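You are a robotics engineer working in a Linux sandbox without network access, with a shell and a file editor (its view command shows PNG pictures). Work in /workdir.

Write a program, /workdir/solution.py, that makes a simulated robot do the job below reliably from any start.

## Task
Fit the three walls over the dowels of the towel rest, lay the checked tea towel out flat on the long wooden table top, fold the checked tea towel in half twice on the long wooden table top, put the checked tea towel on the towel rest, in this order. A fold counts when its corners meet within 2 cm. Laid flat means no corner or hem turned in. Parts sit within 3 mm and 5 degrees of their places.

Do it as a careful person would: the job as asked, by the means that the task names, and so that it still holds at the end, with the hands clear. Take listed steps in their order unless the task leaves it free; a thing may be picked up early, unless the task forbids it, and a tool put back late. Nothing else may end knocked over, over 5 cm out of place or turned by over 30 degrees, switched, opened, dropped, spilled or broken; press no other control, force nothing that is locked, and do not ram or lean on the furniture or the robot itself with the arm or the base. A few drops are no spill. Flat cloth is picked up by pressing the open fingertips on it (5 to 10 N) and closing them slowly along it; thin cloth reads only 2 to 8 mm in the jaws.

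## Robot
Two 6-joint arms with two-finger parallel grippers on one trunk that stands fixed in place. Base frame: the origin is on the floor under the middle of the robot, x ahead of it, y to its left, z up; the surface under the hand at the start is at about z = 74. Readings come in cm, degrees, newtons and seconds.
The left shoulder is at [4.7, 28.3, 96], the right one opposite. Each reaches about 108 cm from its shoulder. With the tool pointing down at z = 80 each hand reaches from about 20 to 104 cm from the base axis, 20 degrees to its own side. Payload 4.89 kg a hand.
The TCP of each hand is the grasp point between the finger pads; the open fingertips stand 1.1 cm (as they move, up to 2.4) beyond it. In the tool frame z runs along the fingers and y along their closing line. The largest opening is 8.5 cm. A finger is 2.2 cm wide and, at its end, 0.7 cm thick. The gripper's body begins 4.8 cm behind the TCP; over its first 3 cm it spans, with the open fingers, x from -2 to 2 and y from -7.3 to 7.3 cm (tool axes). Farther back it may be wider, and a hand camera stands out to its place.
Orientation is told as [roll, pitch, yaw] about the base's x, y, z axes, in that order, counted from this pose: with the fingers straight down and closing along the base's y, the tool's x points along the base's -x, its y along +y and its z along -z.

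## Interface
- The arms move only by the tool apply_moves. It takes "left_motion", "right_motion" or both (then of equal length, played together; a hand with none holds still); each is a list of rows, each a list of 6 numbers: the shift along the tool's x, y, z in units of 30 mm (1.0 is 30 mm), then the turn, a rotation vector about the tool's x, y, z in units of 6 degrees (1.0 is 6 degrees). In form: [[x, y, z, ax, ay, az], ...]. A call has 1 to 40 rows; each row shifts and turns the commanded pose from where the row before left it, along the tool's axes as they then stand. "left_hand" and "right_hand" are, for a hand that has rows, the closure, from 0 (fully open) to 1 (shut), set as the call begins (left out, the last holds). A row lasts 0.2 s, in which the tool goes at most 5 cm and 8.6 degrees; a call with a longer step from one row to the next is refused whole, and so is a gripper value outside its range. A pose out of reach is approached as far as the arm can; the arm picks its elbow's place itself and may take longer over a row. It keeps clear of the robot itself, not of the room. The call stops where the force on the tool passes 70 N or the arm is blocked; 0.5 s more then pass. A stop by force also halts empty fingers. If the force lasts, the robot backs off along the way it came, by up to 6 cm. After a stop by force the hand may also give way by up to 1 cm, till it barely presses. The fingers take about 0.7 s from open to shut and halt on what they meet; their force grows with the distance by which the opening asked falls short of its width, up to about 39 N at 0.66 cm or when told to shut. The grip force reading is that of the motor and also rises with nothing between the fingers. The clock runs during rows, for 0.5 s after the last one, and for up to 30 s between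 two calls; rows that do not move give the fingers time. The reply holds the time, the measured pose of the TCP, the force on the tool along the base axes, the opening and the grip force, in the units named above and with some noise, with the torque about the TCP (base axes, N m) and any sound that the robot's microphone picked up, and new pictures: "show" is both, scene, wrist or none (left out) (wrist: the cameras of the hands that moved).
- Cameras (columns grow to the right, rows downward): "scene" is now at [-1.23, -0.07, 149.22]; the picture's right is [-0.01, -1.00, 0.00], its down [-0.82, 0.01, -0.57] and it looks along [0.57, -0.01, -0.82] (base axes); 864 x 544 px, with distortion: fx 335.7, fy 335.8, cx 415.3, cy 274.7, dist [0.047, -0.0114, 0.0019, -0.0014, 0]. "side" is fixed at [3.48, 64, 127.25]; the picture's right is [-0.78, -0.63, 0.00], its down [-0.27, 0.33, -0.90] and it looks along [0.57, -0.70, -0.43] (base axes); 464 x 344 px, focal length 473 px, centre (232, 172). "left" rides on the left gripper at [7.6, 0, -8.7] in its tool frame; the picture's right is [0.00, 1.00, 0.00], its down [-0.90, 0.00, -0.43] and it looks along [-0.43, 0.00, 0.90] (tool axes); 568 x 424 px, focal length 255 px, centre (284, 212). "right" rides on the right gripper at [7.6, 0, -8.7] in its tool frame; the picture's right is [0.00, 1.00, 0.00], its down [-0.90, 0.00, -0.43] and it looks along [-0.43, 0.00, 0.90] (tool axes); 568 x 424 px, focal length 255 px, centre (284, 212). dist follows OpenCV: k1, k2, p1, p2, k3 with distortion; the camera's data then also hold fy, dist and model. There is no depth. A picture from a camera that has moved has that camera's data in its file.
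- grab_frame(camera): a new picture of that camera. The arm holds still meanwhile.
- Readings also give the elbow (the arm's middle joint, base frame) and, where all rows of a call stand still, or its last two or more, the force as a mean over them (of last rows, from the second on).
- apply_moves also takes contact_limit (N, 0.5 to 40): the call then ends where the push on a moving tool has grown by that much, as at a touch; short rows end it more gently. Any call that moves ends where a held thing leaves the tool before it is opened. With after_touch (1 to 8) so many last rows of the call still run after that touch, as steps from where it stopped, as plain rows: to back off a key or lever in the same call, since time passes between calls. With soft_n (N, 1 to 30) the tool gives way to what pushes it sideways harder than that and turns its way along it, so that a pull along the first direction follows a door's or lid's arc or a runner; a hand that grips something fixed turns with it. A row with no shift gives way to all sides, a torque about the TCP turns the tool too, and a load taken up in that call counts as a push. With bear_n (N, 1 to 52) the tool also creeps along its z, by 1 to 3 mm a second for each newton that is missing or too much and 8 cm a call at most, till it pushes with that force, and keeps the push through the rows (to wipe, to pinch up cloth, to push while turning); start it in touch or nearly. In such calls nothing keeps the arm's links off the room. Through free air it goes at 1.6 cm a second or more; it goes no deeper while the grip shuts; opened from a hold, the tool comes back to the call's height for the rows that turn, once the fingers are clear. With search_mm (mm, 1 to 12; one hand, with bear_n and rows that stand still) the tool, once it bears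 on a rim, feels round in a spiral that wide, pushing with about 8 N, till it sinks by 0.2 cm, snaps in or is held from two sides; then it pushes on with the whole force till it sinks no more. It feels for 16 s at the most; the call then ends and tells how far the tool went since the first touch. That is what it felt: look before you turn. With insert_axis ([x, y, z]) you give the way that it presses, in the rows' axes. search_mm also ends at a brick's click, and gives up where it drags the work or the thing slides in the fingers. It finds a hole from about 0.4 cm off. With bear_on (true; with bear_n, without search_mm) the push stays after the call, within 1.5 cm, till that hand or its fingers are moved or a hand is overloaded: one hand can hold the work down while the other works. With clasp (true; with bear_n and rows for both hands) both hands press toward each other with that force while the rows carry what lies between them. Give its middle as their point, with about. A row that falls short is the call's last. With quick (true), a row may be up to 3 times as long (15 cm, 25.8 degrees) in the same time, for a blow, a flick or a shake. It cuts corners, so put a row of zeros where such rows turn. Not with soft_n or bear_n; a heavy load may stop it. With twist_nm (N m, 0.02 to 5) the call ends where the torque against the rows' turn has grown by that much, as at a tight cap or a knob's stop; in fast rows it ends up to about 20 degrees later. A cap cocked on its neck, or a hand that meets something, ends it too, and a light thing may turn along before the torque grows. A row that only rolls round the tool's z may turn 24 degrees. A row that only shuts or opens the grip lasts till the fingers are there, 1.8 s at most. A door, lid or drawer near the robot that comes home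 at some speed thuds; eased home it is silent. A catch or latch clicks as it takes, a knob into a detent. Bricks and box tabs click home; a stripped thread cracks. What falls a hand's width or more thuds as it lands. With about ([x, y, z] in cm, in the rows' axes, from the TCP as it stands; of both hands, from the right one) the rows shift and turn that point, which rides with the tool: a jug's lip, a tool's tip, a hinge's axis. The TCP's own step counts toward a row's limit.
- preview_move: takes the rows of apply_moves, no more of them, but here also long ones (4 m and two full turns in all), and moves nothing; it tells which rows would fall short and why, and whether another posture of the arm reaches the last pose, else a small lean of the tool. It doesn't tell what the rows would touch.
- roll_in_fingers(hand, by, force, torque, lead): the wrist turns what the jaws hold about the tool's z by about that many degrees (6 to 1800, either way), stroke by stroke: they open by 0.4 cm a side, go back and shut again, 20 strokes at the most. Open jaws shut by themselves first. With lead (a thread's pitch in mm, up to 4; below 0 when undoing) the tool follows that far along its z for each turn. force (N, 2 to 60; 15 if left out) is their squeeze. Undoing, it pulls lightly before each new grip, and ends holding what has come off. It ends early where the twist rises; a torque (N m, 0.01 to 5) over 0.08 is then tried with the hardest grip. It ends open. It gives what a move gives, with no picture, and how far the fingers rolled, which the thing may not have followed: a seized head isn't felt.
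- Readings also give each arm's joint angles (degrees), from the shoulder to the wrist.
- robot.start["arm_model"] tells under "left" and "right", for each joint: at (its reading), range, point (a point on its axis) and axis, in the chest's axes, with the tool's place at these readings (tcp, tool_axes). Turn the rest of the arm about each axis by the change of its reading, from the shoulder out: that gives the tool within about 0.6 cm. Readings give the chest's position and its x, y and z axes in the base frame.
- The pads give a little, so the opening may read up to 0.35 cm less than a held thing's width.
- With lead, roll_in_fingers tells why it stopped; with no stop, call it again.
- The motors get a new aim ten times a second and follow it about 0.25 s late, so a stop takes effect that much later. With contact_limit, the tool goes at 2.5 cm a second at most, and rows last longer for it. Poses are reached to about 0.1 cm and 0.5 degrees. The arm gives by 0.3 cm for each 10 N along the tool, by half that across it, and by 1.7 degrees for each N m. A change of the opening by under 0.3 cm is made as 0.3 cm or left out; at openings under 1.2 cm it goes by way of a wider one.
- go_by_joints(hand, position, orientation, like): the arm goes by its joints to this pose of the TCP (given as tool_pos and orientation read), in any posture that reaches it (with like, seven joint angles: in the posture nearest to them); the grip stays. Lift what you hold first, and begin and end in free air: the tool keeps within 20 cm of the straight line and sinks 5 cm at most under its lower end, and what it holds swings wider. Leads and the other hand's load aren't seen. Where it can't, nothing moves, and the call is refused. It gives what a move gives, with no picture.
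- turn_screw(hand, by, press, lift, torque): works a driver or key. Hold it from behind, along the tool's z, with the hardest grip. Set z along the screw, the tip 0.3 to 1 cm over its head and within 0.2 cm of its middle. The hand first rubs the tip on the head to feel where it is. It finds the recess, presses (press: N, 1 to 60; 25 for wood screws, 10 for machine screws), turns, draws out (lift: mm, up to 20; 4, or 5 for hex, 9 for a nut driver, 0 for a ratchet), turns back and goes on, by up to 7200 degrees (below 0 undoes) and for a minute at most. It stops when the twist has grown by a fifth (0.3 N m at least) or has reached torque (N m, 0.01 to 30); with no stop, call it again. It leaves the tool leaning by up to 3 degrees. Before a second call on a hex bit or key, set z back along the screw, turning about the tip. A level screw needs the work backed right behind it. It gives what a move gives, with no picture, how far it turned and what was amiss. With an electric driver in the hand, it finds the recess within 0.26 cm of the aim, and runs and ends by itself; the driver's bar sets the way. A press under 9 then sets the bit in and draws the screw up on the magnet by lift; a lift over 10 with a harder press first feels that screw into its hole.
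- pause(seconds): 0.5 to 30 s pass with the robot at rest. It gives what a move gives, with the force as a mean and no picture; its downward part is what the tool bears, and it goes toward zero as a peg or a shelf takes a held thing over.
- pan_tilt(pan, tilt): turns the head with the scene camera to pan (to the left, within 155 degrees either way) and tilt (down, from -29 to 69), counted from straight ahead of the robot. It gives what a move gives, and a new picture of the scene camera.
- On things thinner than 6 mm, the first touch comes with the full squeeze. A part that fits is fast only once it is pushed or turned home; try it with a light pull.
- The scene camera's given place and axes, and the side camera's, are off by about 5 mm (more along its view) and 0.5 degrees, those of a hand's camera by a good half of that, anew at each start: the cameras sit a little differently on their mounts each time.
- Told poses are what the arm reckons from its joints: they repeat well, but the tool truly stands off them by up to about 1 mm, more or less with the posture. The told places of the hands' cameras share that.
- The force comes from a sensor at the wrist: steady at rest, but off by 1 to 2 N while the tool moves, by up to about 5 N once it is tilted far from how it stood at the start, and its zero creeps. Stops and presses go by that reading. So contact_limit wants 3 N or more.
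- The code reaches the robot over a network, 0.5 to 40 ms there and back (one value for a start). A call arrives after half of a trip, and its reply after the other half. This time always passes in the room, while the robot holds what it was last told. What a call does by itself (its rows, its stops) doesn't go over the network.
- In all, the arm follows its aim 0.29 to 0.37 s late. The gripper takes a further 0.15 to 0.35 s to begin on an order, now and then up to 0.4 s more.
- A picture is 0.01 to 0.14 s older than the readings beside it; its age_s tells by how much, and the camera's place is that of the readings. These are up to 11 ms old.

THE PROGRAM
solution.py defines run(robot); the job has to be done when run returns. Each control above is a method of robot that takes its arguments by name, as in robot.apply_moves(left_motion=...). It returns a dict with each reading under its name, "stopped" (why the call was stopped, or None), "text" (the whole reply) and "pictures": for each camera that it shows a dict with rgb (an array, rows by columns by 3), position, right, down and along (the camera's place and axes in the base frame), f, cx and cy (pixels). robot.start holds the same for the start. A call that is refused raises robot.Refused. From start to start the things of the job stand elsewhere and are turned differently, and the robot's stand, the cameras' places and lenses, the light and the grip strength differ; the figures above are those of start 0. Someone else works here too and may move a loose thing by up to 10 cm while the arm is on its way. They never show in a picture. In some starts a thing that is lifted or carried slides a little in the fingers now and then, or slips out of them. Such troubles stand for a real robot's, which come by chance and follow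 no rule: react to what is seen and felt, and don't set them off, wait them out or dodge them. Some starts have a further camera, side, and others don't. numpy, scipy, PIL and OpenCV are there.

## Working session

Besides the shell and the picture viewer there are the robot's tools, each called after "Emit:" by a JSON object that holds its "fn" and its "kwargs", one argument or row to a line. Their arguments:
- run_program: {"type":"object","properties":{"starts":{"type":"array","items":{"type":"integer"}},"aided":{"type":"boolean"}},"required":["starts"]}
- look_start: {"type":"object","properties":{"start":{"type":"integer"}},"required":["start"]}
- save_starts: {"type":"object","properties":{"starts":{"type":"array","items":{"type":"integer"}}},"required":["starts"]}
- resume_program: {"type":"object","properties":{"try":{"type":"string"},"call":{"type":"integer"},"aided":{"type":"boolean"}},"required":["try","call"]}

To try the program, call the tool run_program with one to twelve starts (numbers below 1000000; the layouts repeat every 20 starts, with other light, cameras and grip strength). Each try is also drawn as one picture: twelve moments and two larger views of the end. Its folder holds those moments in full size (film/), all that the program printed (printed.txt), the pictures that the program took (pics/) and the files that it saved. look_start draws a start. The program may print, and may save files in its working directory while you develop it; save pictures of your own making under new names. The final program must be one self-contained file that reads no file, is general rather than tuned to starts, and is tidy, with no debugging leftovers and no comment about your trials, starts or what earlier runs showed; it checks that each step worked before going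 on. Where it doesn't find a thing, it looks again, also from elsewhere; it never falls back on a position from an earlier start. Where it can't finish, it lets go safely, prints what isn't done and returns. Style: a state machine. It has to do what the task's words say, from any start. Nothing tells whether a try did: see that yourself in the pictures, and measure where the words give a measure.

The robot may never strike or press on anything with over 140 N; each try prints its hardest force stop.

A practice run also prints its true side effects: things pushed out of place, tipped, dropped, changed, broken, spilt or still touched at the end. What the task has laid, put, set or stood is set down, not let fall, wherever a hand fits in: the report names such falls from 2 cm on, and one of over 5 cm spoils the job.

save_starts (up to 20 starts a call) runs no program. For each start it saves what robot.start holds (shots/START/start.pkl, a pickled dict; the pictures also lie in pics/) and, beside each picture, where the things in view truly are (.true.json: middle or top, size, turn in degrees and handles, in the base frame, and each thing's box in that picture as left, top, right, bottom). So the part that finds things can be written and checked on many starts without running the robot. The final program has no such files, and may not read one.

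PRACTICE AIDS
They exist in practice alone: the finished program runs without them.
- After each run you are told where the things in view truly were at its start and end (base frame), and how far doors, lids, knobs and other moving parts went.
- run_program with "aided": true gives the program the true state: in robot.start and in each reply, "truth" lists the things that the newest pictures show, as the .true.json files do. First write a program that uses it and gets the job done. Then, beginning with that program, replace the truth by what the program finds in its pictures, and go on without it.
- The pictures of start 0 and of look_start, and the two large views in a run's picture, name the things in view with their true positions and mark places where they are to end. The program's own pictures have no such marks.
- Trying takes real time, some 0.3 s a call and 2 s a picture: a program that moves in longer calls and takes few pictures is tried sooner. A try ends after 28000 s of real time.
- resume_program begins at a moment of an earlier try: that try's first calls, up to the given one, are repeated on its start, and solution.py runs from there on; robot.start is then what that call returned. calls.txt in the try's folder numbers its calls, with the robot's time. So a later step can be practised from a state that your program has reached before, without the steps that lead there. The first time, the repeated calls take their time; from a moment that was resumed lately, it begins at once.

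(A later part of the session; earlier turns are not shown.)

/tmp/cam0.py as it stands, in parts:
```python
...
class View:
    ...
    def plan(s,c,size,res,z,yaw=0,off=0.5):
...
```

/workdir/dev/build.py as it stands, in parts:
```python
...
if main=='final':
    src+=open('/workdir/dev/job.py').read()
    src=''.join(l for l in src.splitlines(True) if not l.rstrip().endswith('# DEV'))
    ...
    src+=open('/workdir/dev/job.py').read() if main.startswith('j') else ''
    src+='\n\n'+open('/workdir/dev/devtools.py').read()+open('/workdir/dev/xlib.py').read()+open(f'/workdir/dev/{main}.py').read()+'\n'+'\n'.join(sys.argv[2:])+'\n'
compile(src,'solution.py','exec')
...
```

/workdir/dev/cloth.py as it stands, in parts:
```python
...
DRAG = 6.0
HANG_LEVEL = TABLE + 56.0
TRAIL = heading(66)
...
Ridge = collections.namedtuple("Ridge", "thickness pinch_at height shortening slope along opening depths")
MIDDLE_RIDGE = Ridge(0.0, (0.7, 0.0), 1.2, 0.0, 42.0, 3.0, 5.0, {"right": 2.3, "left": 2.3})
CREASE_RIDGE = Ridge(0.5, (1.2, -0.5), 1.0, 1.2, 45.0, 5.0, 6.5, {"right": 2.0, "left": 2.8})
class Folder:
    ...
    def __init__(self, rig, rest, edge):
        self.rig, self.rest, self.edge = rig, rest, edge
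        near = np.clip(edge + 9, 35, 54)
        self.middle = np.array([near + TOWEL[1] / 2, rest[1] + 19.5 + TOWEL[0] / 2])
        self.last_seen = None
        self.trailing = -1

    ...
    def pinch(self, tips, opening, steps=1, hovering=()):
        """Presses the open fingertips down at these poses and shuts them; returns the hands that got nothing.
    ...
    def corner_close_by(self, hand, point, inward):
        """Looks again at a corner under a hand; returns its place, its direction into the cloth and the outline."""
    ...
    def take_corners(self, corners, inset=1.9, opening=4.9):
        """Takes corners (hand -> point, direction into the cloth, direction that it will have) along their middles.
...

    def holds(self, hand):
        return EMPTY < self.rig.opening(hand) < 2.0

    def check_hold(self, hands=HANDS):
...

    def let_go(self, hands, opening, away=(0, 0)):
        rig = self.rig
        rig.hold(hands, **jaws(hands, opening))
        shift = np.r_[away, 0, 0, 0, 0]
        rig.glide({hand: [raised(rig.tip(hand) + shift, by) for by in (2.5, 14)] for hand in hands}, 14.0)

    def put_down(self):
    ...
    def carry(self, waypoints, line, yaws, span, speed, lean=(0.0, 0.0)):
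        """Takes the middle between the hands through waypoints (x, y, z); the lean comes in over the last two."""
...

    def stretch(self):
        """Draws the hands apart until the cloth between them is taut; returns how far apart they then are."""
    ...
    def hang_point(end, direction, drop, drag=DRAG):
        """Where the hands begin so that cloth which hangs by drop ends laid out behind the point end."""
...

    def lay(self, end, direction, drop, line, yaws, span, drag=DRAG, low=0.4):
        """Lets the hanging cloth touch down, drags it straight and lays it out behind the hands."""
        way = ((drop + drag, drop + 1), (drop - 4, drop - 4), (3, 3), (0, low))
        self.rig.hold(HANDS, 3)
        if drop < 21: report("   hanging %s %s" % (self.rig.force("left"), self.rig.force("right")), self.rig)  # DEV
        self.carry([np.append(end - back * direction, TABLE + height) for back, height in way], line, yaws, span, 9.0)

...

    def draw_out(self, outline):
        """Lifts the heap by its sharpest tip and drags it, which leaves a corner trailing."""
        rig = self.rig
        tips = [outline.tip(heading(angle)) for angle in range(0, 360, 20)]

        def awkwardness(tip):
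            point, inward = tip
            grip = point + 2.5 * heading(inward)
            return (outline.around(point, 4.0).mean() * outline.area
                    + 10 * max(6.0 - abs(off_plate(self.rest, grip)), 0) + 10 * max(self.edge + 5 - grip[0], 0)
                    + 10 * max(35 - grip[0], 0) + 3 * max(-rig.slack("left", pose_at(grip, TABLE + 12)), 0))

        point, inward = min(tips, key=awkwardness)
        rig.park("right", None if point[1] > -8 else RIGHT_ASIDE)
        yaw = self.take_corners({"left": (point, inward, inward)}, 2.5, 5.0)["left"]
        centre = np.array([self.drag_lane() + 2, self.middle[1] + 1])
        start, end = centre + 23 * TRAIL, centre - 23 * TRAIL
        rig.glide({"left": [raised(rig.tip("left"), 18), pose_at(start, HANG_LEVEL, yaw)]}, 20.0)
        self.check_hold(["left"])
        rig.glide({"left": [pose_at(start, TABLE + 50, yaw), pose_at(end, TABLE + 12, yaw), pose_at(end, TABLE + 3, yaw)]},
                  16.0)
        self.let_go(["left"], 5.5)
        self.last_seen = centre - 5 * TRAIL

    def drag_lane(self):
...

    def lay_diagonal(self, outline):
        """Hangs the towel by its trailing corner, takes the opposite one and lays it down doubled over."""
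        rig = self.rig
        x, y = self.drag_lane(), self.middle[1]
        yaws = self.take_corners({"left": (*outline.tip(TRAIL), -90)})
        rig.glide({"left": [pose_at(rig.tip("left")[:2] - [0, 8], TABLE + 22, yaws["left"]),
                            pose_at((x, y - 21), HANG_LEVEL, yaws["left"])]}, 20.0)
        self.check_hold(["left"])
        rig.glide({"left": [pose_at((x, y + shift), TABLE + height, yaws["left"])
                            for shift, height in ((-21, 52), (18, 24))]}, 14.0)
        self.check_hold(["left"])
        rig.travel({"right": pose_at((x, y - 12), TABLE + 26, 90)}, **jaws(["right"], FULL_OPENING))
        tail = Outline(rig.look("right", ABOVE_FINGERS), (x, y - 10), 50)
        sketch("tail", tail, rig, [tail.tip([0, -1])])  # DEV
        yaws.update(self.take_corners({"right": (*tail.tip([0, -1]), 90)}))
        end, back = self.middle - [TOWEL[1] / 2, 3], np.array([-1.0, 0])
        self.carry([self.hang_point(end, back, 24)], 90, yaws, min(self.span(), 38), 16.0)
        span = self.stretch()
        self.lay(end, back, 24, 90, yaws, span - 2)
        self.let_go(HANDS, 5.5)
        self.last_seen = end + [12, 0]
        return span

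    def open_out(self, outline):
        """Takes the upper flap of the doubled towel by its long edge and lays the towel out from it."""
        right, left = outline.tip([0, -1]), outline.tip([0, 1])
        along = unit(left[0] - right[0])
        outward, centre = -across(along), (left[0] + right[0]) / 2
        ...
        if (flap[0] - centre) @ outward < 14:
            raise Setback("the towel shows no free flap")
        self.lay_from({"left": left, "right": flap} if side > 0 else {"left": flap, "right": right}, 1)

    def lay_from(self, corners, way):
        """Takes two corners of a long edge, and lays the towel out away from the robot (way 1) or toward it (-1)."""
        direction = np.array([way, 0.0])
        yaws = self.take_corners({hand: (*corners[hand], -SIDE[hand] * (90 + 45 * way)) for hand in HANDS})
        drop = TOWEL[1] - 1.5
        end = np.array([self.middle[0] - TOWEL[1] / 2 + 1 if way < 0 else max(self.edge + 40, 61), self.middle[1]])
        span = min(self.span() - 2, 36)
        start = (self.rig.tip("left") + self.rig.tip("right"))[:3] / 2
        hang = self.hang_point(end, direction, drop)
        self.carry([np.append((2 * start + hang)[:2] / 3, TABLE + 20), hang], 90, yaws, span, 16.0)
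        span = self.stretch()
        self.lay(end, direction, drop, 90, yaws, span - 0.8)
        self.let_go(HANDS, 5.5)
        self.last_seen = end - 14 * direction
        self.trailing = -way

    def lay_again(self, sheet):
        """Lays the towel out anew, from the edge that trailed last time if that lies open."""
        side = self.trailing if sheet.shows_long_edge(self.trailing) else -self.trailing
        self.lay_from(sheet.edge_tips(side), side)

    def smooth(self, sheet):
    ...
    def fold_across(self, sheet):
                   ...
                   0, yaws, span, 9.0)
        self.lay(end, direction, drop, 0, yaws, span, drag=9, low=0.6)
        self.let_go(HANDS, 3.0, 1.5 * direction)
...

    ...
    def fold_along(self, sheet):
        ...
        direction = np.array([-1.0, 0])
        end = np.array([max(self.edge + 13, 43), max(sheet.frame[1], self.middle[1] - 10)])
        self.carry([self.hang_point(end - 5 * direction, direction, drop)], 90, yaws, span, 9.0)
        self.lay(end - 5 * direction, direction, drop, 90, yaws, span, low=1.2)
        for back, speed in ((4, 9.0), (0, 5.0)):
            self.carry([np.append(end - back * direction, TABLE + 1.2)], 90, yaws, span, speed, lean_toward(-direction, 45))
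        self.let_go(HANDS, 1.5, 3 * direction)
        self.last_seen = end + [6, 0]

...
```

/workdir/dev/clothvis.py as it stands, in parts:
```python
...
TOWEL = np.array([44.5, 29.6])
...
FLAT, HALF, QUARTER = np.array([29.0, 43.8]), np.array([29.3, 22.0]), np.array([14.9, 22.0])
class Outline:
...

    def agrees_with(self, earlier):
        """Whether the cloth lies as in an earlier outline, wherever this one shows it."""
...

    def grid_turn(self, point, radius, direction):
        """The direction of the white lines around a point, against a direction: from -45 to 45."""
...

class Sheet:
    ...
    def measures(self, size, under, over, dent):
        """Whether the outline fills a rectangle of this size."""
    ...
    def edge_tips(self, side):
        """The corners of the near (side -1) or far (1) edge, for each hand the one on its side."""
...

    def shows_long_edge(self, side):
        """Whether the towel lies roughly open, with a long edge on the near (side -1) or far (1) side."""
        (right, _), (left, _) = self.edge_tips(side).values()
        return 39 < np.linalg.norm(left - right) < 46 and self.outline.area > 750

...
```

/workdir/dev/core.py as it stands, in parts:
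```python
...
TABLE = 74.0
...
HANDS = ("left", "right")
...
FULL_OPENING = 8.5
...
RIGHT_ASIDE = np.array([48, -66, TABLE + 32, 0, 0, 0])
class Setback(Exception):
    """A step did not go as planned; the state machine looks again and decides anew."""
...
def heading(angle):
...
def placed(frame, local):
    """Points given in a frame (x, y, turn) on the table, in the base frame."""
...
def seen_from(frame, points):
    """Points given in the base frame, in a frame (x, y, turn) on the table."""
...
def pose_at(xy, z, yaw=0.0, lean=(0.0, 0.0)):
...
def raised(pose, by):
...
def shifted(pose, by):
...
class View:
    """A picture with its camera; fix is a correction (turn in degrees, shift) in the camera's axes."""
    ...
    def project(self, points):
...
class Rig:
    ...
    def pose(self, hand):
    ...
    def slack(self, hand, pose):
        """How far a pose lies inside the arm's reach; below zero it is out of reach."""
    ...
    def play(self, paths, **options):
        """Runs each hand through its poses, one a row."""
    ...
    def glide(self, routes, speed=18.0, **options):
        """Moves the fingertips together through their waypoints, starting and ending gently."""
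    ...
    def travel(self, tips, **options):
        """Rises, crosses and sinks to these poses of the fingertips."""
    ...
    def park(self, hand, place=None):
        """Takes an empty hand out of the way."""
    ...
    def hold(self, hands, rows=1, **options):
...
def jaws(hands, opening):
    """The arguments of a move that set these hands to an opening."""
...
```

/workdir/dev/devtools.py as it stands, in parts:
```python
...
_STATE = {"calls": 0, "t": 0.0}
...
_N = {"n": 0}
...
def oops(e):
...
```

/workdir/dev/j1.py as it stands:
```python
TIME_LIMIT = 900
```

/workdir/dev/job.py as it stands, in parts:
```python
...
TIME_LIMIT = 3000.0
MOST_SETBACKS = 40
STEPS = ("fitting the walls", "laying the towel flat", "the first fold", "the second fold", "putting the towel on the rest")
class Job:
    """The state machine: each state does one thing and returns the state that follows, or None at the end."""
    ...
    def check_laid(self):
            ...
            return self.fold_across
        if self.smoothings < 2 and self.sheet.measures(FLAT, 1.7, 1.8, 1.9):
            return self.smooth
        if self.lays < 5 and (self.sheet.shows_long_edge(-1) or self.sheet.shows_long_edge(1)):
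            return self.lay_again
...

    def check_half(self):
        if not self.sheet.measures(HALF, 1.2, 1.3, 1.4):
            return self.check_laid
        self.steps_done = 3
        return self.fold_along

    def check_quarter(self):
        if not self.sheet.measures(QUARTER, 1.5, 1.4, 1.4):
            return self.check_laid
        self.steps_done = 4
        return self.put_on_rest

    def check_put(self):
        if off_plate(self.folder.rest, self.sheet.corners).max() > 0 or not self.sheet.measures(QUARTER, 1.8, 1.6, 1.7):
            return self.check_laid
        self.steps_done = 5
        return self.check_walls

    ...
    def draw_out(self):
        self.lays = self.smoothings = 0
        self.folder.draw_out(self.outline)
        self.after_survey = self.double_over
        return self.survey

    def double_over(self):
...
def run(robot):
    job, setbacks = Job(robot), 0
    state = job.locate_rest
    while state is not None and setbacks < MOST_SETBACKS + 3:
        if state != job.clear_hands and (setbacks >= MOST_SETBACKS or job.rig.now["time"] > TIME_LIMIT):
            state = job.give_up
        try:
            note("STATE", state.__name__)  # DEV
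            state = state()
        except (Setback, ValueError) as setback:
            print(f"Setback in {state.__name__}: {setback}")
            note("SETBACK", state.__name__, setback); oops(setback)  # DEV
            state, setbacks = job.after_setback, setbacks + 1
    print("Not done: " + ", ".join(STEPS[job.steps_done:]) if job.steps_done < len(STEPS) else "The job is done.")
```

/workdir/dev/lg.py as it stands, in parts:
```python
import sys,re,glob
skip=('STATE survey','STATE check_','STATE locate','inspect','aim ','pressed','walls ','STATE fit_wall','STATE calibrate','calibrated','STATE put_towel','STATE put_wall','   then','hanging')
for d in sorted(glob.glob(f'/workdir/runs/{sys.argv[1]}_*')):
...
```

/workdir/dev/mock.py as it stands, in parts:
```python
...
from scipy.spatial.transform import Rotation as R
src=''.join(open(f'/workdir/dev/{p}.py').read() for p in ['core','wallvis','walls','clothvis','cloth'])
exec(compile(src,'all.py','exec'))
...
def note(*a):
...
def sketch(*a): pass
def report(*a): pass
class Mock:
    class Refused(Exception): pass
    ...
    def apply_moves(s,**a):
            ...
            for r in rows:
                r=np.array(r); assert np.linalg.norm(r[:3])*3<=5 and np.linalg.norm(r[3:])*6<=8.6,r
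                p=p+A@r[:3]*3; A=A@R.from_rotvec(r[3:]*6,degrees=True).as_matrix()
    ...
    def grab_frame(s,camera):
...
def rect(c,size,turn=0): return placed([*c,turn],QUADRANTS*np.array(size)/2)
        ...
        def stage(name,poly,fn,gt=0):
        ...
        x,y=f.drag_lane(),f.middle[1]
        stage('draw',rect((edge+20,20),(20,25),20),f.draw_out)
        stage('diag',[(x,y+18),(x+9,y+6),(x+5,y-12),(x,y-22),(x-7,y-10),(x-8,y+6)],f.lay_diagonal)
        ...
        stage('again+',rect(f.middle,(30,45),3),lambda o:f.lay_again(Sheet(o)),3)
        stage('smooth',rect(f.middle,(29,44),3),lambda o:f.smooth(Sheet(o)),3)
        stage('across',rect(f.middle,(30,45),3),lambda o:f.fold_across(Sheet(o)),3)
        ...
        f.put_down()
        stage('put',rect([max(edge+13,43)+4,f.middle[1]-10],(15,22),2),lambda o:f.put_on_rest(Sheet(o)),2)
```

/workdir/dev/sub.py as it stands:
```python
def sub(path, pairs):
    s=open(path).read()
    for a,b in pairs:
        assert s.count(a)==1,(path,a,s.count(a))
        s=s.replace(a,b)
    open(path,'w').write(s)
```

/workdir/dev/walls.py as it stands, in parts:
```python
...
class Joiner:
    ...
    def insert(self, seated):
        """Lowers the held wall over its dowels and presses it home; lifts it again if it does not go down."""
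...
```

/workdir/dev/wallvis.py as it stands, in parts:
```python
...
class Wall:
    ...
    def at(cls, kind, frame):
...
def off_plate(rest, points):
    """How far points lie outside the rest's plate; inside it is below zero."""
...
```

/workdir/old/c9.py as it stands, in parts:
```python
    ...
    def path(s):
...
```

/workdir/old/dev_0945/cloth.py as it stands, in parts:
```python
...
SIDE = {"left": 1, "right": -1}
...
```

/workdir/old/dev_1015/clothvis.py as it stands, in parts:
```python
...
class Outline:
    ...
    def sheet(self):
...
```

```bash
cd /workdir; mkdir -p old/dev_1150; cp dev/*.py old/dev_1150/; cat > /tmp/e.py <<'E'
import sys; sys.path.insert(0,'/workdir/dev')
from sub import sub
sub('/workdir/dev/clothvis.py',[('''    def agrees_with(self, earlier):''','''    def is_corner(self, tip):
        """Whether a tip is a corner that lies open: it is then sharp and shows a small red square between its hems."""
        labels = ndimage.label(self.red & self.mask)[0][self.mask]
        nearest = np.argmin(np.linalg.norm(self.points - tip, axis=1) + 99 * (labels == 0))
        square, around = (cells.sum() * self.plan.step ** 2 for cells in (labels == labels[nearest], self.around(tip, 4.0)))
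        return bool(1.8 < square < 4.5 and around < 17)

    def agrees_with(self, earlier):'''),
('''    def shows_long_edge(self, side):''','''    def open_corners(self, side):
        return sum(self.outline.is_corner(point) for point, _ in self.edge_tips(side).values())

    def shows_long_edge(self, side):'''),
('39 < np.linalg.norm(left - right) < 46','37 < np.linalg.norm(left - right) < 46')])
sub('/workdir/dev/cloth.py',[
('''MIDDLE_RIDGE = Ridge(0.0, (0.7, 0.0), 1.2, 0.0, 42.0, 3.0, 5.0, {"right": 2.3, "left": 2.3})''',
 '''MIDDLE_RIDGE = Ridge(0.0, (0.7, 0.0), 1.2, 0.0, 42.0, 3.6, 5.4, {"right": 2.3, "left": 2.8})'''),
('''        self.middle = np.array([near + TOWEL[1] / 2, rest[1] + 19.5 + TOWEL[0] / 2])
''','''        self.middle = np.array([near + TOWEL[1] / 2, rest[1] + 20 + TOWEL[0] / 2])
        self.far = edge + 42
'''),
('''    def holds(self, hand):''','''    def hem_grip(self, hand, corner, turn, side):
        """The fingertips' pose that pinches up a ridge along a long hem, from a close look at its corner."""
        corner, _, close = self.corner_close_by(hand, corner, turn - SIDE[hand] * (90 + 45 * side))
        frame, inward = np.append(corner, turn + close.grid_turn(corner, 8.0, turn)), -np.array([side, SIDE[hand]])
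        depth, along = (seen_from(frame, close.points[close.around(corner, 8.0)]) * inward).T
        hem = depth[np.abs(along - 3.5) < 1.5].min()
        rim = max(along[np.abs(depth - hem - inside) < 0.5].min() for inside in (0.9, 3.9))
        tip = pose_at(placed(frame, inward * [hem + 2.3, rim + 0.9]), TABLE, frame[2] - 90 * SIDE[hand])
        sketch("close", close, self.rig, [(tip, frame[2])])  # DEV
        return corner, tip

    def take_hem(self, sheet, side):
        """Takes the near (side -1) or far (1) hem at both its ends."""
        turn = sheet.frame[2]
        corners = {hand: point for hand, (point, _) in sheet.edge_tips(side).items()}
        for attempt in range(3):
            self.rig.travel({hand: pose_at(point, TABLE + 12, turn - 90 * SIDE[hand]) for hand, point in corners.items()},
                            **jaws(corners, FULL_OPENING))
            tips = {}
            for hand in corners:
                corners[hand], tips[hand] = self.hem_grip(hand, corners[hand], turn, side)
            corners = {hand: corners[hand] for hand in self.pinch(tips, 4.5 + 0.6 * attempt, steps=2)}
            if not corners:
                return
        raise Setback("the hem would not come into the fingers")

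    def holds(self, hand):'''),
('''    def let_go(self, hands, opening, away=(0, 0)):
        rig = self.rig
        rig.hold(hands, **jaws(hands, opening))
        shift = np.r_[away, 0, 0, 0, 0]
        rig.glide({hand: [raised(rig.tip(hand) + shift, by) for by in (2.5, 14)] for hand in hands}, 14.0)
''','''    def shake(self, hands):
        """Flicks the hanging cloth to and fro, which throws turned-in hems and corners open."""
        rig = self.rig
        snap("before", rig, hands)  # DEV
        rig.play({hand: [shifted(rig.pose(hand), (by, 0)) for by in (4, -4) * 3 + (0,)] for hand in hands}, quick=True)
        snap("shaken", rig, hands)  # DEV
        self.check_hold(hands)

    def let_go(self, hands, opening, away=(0, 0)):
        rig = self.rig
        rig.hold(hands, **jaws(hands, opening))
        clear = {hand: raised(shifted(rig.tip(hand), away), 2.5) for hand in hands}
        rig.glide({hand: [tip, pose_at(tip, tip[2] + 11, tip[3])] for hand, tip in clear.items()}, 14.0)
'''),
('''    def lay(self, end, direction, drop, line, yaws, span, drag=DRAG, low=0.4):
        """Lets the hanging cloth touch down, drags it straight and lays it out behind the hands."""
        way = ((drop + drag, drop + 1), (drop - 4, drop - 4), (3, 3), (0, low))
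        self.rig.hold(HANDS, 3)
''','''    def lay(self, end, direction, drop, line, yaws, span, drag=DRAG, last=((3, 3), (0, 0.4))):
        """Lets the hanging cloth touch down, drags it straight and lays it out behind the hands."""
        way = ((drop + drag, drop + 1), (drop - 4, drop - 4)) + last
        self.rig.hold(HANDS, 3)
        if drop > 24: snap("settled", self.rig, HANDS)  # DEV
'''),
('''    def draw_out(self, outline):
        """Lifts the heap by its sharpest tip and drags it, which leaves a corner trailing."""
        rig = self.rig
        tips = [outline.tip(heading(angle)) for angle in range(0, 360, 20)]

        def awkwardness(tip):
            point, inward = tip
            grip = point + 2.5 * heading(inward)
            return (outline.around(point, 4.0).mean() * outline.area
                    + 10 * max(6.0 - abs(off_plate(self.rest, grip)), 0) + 10 * max(self.edge + 5 - grip[0], 0)
                    + 10 * max(35 - grip[0], 0) + 3 * max(-rig.slack("left", pose_at(grip, TABLE + 12)), 0))

        point, inward = min(tips, key=awkwardness)
        rig.park("right", None if point[1] > -8 else RIGHT_ASIDE)
        yaw = self.take_corners({"left": (point, inward, inward)}, 2.5, 5.0)["left"]
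        centre = np.array([self.drag_lane() + 2, self.middle[1] + 1])
        start, end = centre + 23 * TRAIL, centre - 23 * TRAIL
        rig.glide({"left": [raised(rig.tip("left"), 18), pose_at(start, HANG_LEVEL, yaw)]}, 20.0)
        self.check_hold(["left"])
        rig.glide({"left": [pose_at(start, TABLE + 50, yaw), pose_at(end, TABLE + 12, yaw), pose_at(end, TABLE + 3, yaw)]},
                  16.0)
        self.let_go(["left"], 5.5)
        self.last_seen = centre - 5 * TRAIL
''','''    def handiest_tip(self, outline):
        """The sharpest tip of a heap that the left hand gets at."""
        def awkwardness(tip):
            point, inward = tip
            grip = point + 2.5 * heading(inward)
            return (outline.around(point, 4.0).mean() * outline.area
                    + 10 * max(6.0 - abs(off_plate(self.rest, grip)), 0) + 10 * max(self.edge + 5 - grip[0], 0)
                    + 10 * max(35 - grip[0], 0) + 3 * max(-self.rig.slack("left", pose_at(grip, TABLE + 12)), 0))

        return min((outline.tip(heading(angle)) for angle in range(0, 360, 20)), key=awkwardness)

    def hang_and_drag(self, yaw, way):
        """Lifts what the left hand holds clear of the table, shakes it and drags it through points (x, y, height)."""
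        rig = self.rig
        over = pose_at((self.drag_lane() + 2, self.middle[1] - 2), HANG_LEVEL, yaw)
        rig.glide({"left": [pose_at((3 * rig.tip("left") + over) / 4, TABLE + 22, yaw), over]}, 20.0)
        self.check_hold(["left"])
        self.shake(["left"])
        rig.glide({"left": pose_at(way[0], HANG_LEVEL, yaw)}, 14.0)
        rig.hold(["left"], 3)
        rig.glide({"left": [pose_at(point, TABLE + point[2], yaw) for point in way]}, 15.0)
        self.check_hold(["left"])

    def draw_out(self, tip, inset):
        """Lifts the towel by a tip and drags it, which leaves a corner trailing."""
        point, inward = tip
        self.rig.park("right", None if point[1] > -8 else RIGHT_ASIDE)
        yaw = self.take_corners({"left": (point, inward, inward)}, inset, 5.0)["left"]
        centre = np.array([self.drag_lane() + 2, self.middle[1] + 1])
        self.hang_and_drag(yaw, [np.append(centre + by * TRAIL, height) for by, height in ((22, 50), (-22, 12), (-22, 3))])
        self.let_go(["left"], 5.5)
        self.last_seen = centre - 5 * TRAIL
'''),
('''        rig.glide({"left": [pose_at(rig.tip("left")[:2] - [0, 8], TABLE + 22, yaws["left"]),
                            pose_at((x, y - 21), HANG_LEVEL, yaws["left"])]}, 20.0)
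        self.check_hold(["left"])
        rig.glide({"left": [pose_at((x, y + shift), TABLE + height, yaws["left"])
                            for shift, height in ((-21, 52), (18, 24))]}, 14.0)
        self.check_hold(["left"])
''','''        self.hang_and_drag(yaws["left"], [(x, y - 21, 52), (x, y + 18, 24)])
'''),
('''        end, back = self.middle - [TOWEL[1] / 2, 3], np.array([-1.0, 0])
        self.carry([self.hang_point(end, back, 24)], 90, yaws, min(self.span(), 38), 16.0)
        span = self.stretch()
        self.lay(end, back, 24, 90, yaws, span - 2)
''','''        end, back = self.middle - [TOWEL[1] / 2, -1], np.array([-1.0, 0])
        self.carry([np.append(self.middle + [0, 1], TABLE + 28)], 90, yaws, min(self.span(), 38), 16.0)
        span = self.stretch()
        self.shake(HANDS)
        self.carry([self.hang_point(end, back, 24)], 90, yaws, min(span - 1.5, 48), 12.0)
        self.lay(end, back, 24, 90, yaws, min(span - 1.5, 48))
'''),
('''        self.lay_from({"left": left, "right": flap} if side > 0 else {"left": flap, "right": right}, 1)

    def lay_from(self, corners, way):
        """Takes two corners of a long edge, and lays the towel out away from the robot (way 1) or toward it (-1)."""
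        direction = np.array([way, 0.0])
        yaws = self.take_corners({hand: (*corners[hand], -SIDE[hand] * (90 + 45 * way)) for hand in HANDS})
        drop = TOWEL[1] - 1.5
        end = np.array([self.middle[0] - TOWEL[1] / 2 + 1 if way < 0 else max(self.edge + 40, 61), self.middle[1]])
        span = min(self.span() - 2, 36)
        start = (self.rig.tip("left") + self.rig.tip("right"))[:3] / 2
        hang = self.hang_point(end, direction, drop)
        self.carry([np.append((2 * start + hang)[:2] / 3, TABLE + 20), hang], 90, yaws, span, 16.0)
        span = self.stretch()
        self.lay(end, direction, drop, 90, yaws, span - 0.8)
        self.let_go(HANDS, 5.5)
        self.last_seen = end - 14 * direction
        self.trailing = -way

    def lay_again(self, sheet):
        """Lays the towel out anew, from the edge that trailed last time if that lies open."""
        side = self.trailing if sheet.shows_long_edge(self.trailing) else -self.trailing
        self.lay_from(sheet.edge_tips(side), side)
''','''        corners = {"left": left, "right": flap} if side > 0 else {"left": flap, "right": right}
        yaws = self.take_corners({hand: (*corners[hand], -135 * SIDE[hand]) for hand in HANDS})
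        self.lay_out(1, yaws, TOWEL[1] - 1.5, ((3, 3), (0, 0.4)))
        self.let_go(HANDS, 5.5)

    def lay_out(self, way, yaws, drop, last):
        """Hangs the towel taut by the long edge that the hands hold, shakes it and lays it out,
        away from the robot (way 1) or toward it (-1)."""
        if way > 0:
            end = np.clip(self.far - 3, 60, 86)
            start = max(end - 36, self.edge + 3, 27)
        else:
            end = np.clip(self.edge + 7, 35, 54)
            start = np.clip(self.far, end + 32, end + 36)
        end, direction, drag = np.array([end, self.middle[1]]), np.array([way, 0.0]), abs(end - start) - drop
        here = (self.rig.tip("left") + self.rig.tip("right"))[:2] / 2
        over = np.array([self.drag_lane() + 2, self.middle[1]])
        self.carry([np.append((here + over) / 2, TABLE + 20), np.append(over, TABLE + drop + 5)], 90, yaws,
                   min(self.span() - 1.5, 39), 16.0)
        span = self.stretch() - 0.7
        self.shake(HANDS)
        self.carry([self.hang_point(end, direction, drop, drag)], 90, yaws, span, 12.0)
        self.lay(end, direction, drop, 90, yaws, span, drag, last)
        self.last_seen, self.trailing = end - 12 * direction, -way

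    def lay_again(self, sheet):
        """Lays the towel out anew from its better long edge; the one that trailed last time is seldom the worse."""
        side = max((self.trailing, -self.trailing), key=lambda side: (sheet.shows_long_edge(side), sheet.open_corners(side)))
        note("   side", side, "trailing", self.trailing, [sheet.open_corners(s) for s in (-1, 1)])  # DEV
        self.take_hem(sheet, side)
        self.lay_out(side, {hand: -90.0 * SIDE[hand] for hand in HANDS}, TOWEL[1] - 4.8, ((3, 3.5), (-0.8, 1.8), (0, 0.3)))
        self.let_go(HANDS, 4.0, (1.5 * side, 0))
'''),
('''        self.lay(end, direction, drop, 0, yaws, span, drag=9, low=0.6)''','''        self.lay(end, direction, drop, 0, yaws, span, 9, ((3, 3), (0, 0.6)))'''),
('''        end = np.array([max(self.edge + 13, 43), max(sheet.frame[1], self.middle[1] - 10)])
''','''        end = np.array([max(self.edge + 13, 46), self.middle[1] - 10])
        if end[0] + 23 > self.far:
            end += [5, 10]
'''),
('''        self.lay(end - 5 * direction, direction, drop, 90, yaws, span, low=1.2)''','''        self.lay(end - 5 * direction, direction, drop, 90, yaws, span, last=((3, 3), (0, 1.2)))'''),
('''        self.let_go(HANDS, 1.5, 3 * direction)''','''        self.let_go(HANDS, 1.5, 2.5 * direction)'''),
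])
sub('/workdir/dev/job.py',[
('''        if self.smoothings < 2 and self.sheet.measures(FLAT, 1.7, 1.8, 1.9):
            return self.smooth
''','''        open_corners = self.sheet.open_corners(-1) + self.sheet.open_corners(1)
        if self.smoothings < 2 and self.sheet.measures(FLAT, 3.5 if open_corners == 4 else 1.7, 1.8, 1.9):
            return self.smooth
'''),
('''        if not self.sheet.measures(HALF, 1.2, 1.3, 1.4):
            return self.check_laid
''','''        if not self.sheet.measures(HALF, 1.2, 1.2, 1.4):
            return self.undo_folds
'''),
('''        if not self.sheet.measures(QUARTER, 1.5, 1.4, 1.4):
            return self.check_laid
''','''        if not self.sheet.measures(QUARTER, 1.2, 0.95, 2.7):
            return self.undo_folds
'''),
('''not self.sheet.measures(QUARTER, 1.8, 1.6, 1.7):
            return self.check_laid
''','''not self.sheet.measures(QUARTER, 1.6, 1.1, 2.9):
            return self.undo_folds
'''),
('''        self.folder.draw_out(self.outline)
        self.after_survey = self.double_over
        return self.survey
''','''        self.folder.draw_out(self.folder.handiest_tip(self.outline), 2.5)
        self.after_survey = self.double_over
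        return self.survey

    def undo_folds(self):
        """Draws a towel whose layers still lie together out by the corner where they are open."""
        if self.outline.area > 0.55 * TOWEL.prod() or self.sheet.dent > 4:
            return self.check_laid
        self.steps_done, self.after_survey = 1, self.check_laid
        self.folder.draw_out(self.sheet.tips[2], 4.2)
        self.after_survey = self.double_over
        return self.survey
'''),
('''    job, setbacks = Job(robot), 0
    state = job.locate_rest
    while state is not None and setbacks < MOST_SETBACKS + 3:
        if state != job.clear_hands and (setbacks >= MOST_SETBACKS or job.rig.now["time"] > TIME_LIMIT):
            state = job.give_up
        try:
            note("STATE", state.__name__)  # DEV
            state = state()
        except (Setback, ValueError) as setback:
            print(f"Setback in {state.__name__}: {setback}")
            note("SETBACK", state.__name__, setback); oops(setback)  # DEV
            state, setbacks = job.after_setback, setbacks + 1
''','''    job, failures = Job(robot), collections.Counter()
    state = job.locate_rest
    while state is not None and failures[job.give_up] + failures[job.clear_hands] < 3:
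        if state != job.clear_hands and (max(failures.values(), default=0) >= MOST_FAILURES
                                         or job.rig.now["time"] > TIME_LIMIT):
            state = job.give_up
        try:
            note("STATE", state.__name__)  # DEV
            following = state()
            failures[state], state = 0, following
        except (Setback, ValueError) as setback:
            print(f"Setback in {state.__name__}: {setback}")
            note("SETBACK", state.__name__, setback); oops(setback)  # DEV
            failures[state] += 1
            state = job.after_setback
'''),
('MOST_SETBACKS = 40','MOST_FAILURES = 8'),
])
open('/workdir/dev/devtools.py','a').write('''
def snap(tag, rig, hands):
    """the hanging cloth as the head sees it, drawn on its own plane"""
    if not SNAP: return
    r = rig.robot.grab_frame(camera="scene"); v = View(r["pictures"]["scene"])
    c = np.mean([rig.tip(h) for h in hands], axis=0)
    H = 38 if len(hands) == 2 else 60
    y, z = np.meshgrid(c[1] + np.arange(28, -28, -0.15), c[2] + np.arange(4, 4 - H, -0.15))
    px = v.project(np.dstack([np.full_like(y, c[0]), y, z])).astype(np.float32)
    im = cv2.remap(v.rgb, px[..., 0], px[..., 1], cv2.INTER_CUBIC)[..., ::-1].copy()
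    t = [t for t in r.get("truth", []) if t["name"] == "checked tea towel"]
    if t:
        K = np.array(t[0]["own_corners"]); note("   snap", tag, (K - c[:3]).round(1).tolist())
        for q in v.project(K):
            d = np.linalg.norm(px - q, axis=-1); i, j = np.unravel_index(d.argmin(), d.shape); cv2.circle(im, (int(j), int(i)), 3, (255, 0, 0), -1)
    _N["n"] += 1
    cv2.putText(im, "%d %s %.0f" % (_N["n"], tag, _STATE["t"]), (3, 16), 0, 0.55, (0, 0, 0), 3); cv2.putText(im, "%d %s %.0f" % (_N["n"], tag, _STATE["t"]), (3, 16), 0, 0.55, (255, 255, 255), 1)
    cv2.imwrite("sk_%03d_snap%d.png" % (_N["n"], len(hands)), im)
SNAP = True
''')
sub('/workdir/dev/mock.py',[("def report(*a): pass","def report(*a): pass\ndef snap(*a): pass"),
("assert np.linalg.norm(r[:3])*3<=5 and","assert np.linalg.norm(r[:3])*3<=(15 if a.get('quick') else 5) and"),
("f.draw_out)","lambda o:f.draw_out(f.handiest_tip(o),2.5))"),
("        stage('smooth'","        f.trailing=-f.trailing\n        stage('smooth'"),
("rect([max(edge+13,43)+4,f.middle[1]-10],(15,22),2)","rect([max(edge+13,46)+4,f.middle[1]-10] if edge>27 else [55,f.middle[1]],(15,22),2)")])
sub('/workdir/dev/lg.py',[("'   then',","'   then','   snap',")])
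E
python3 /tmp/e.py; python3 dev/mock.py 0,1,10,18,17,2
```

```text
0 edge 27.875 middle [51.7 21.8] rest [ 59.5 -20.5 -85. ]
   draw ok 31 s
   diag ok 54 s
   open ok 43 s
   again ok 40 s
   again+ ok 39 s
   smooth ok 29 s
   across ok 29 s
   along ok 40 s
   put ok 42 s
1 edge 19.175 middle [49.8 26.1] rest [ 50.6 -16.2 -89. ]
   draw ok 31 s
   diag ok 54 s
   open ok 42 s
   again ok 39 s
   again+ ok 39 s
   smooth ok 29 s
   across ok 29 s
   along ok 41 s
   put ok 41 s
10 edge 49.575 middle [68.8 27.2] rest [ 80.9 -15.   84. ]
   draw ok 31 s
   diag ok 55 s
   open ok 40 s
   again ok 40 s
   again+ ok 40 s
   smooth ok 30 s
   across ok 29 s
   along ok 40 s
   put ok 43 s
18 edge 34.075 middle [57.9 27.8] rest [ 65.9 -14.5 -97. ]
   draw ok 31 s
   diag ok 54 s
   open ok 43 s
   again ok 40 s
   again+ ok 39 s
   smooth ok 29 s
   across ok 30 s
   along ok 39 s
   put ok 42 s
17 edge 29.6 middle [53.4 10. ] rest [ 61.2 -32.3 -85. ]
   draw ok 31 s
   diag ok 54 s
   open ok 40 s
   again ok 40 s
   again+ ok 39 s
   smooth ok 29 s
   across ok 28 s
   along ok 39 s
   put ok 42 s
2 edge 23.15 middle [49.8 15.1] rest [ 56.3 -27.2 -90. ]
   draw ok 31 s
   diag ok 54 s
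   open ok 40 s
   again ok 38 s
   again+ ok 39 s
   smooth ok 29 s
   across ok 29 s
   along ok 40 s
   put ok 42 s
```

```bash
cd /workdir; echo "TIME_LIMIT = 850" > dev/j1.py; python3 dev/build.py j1
```

```text
(no output)
```

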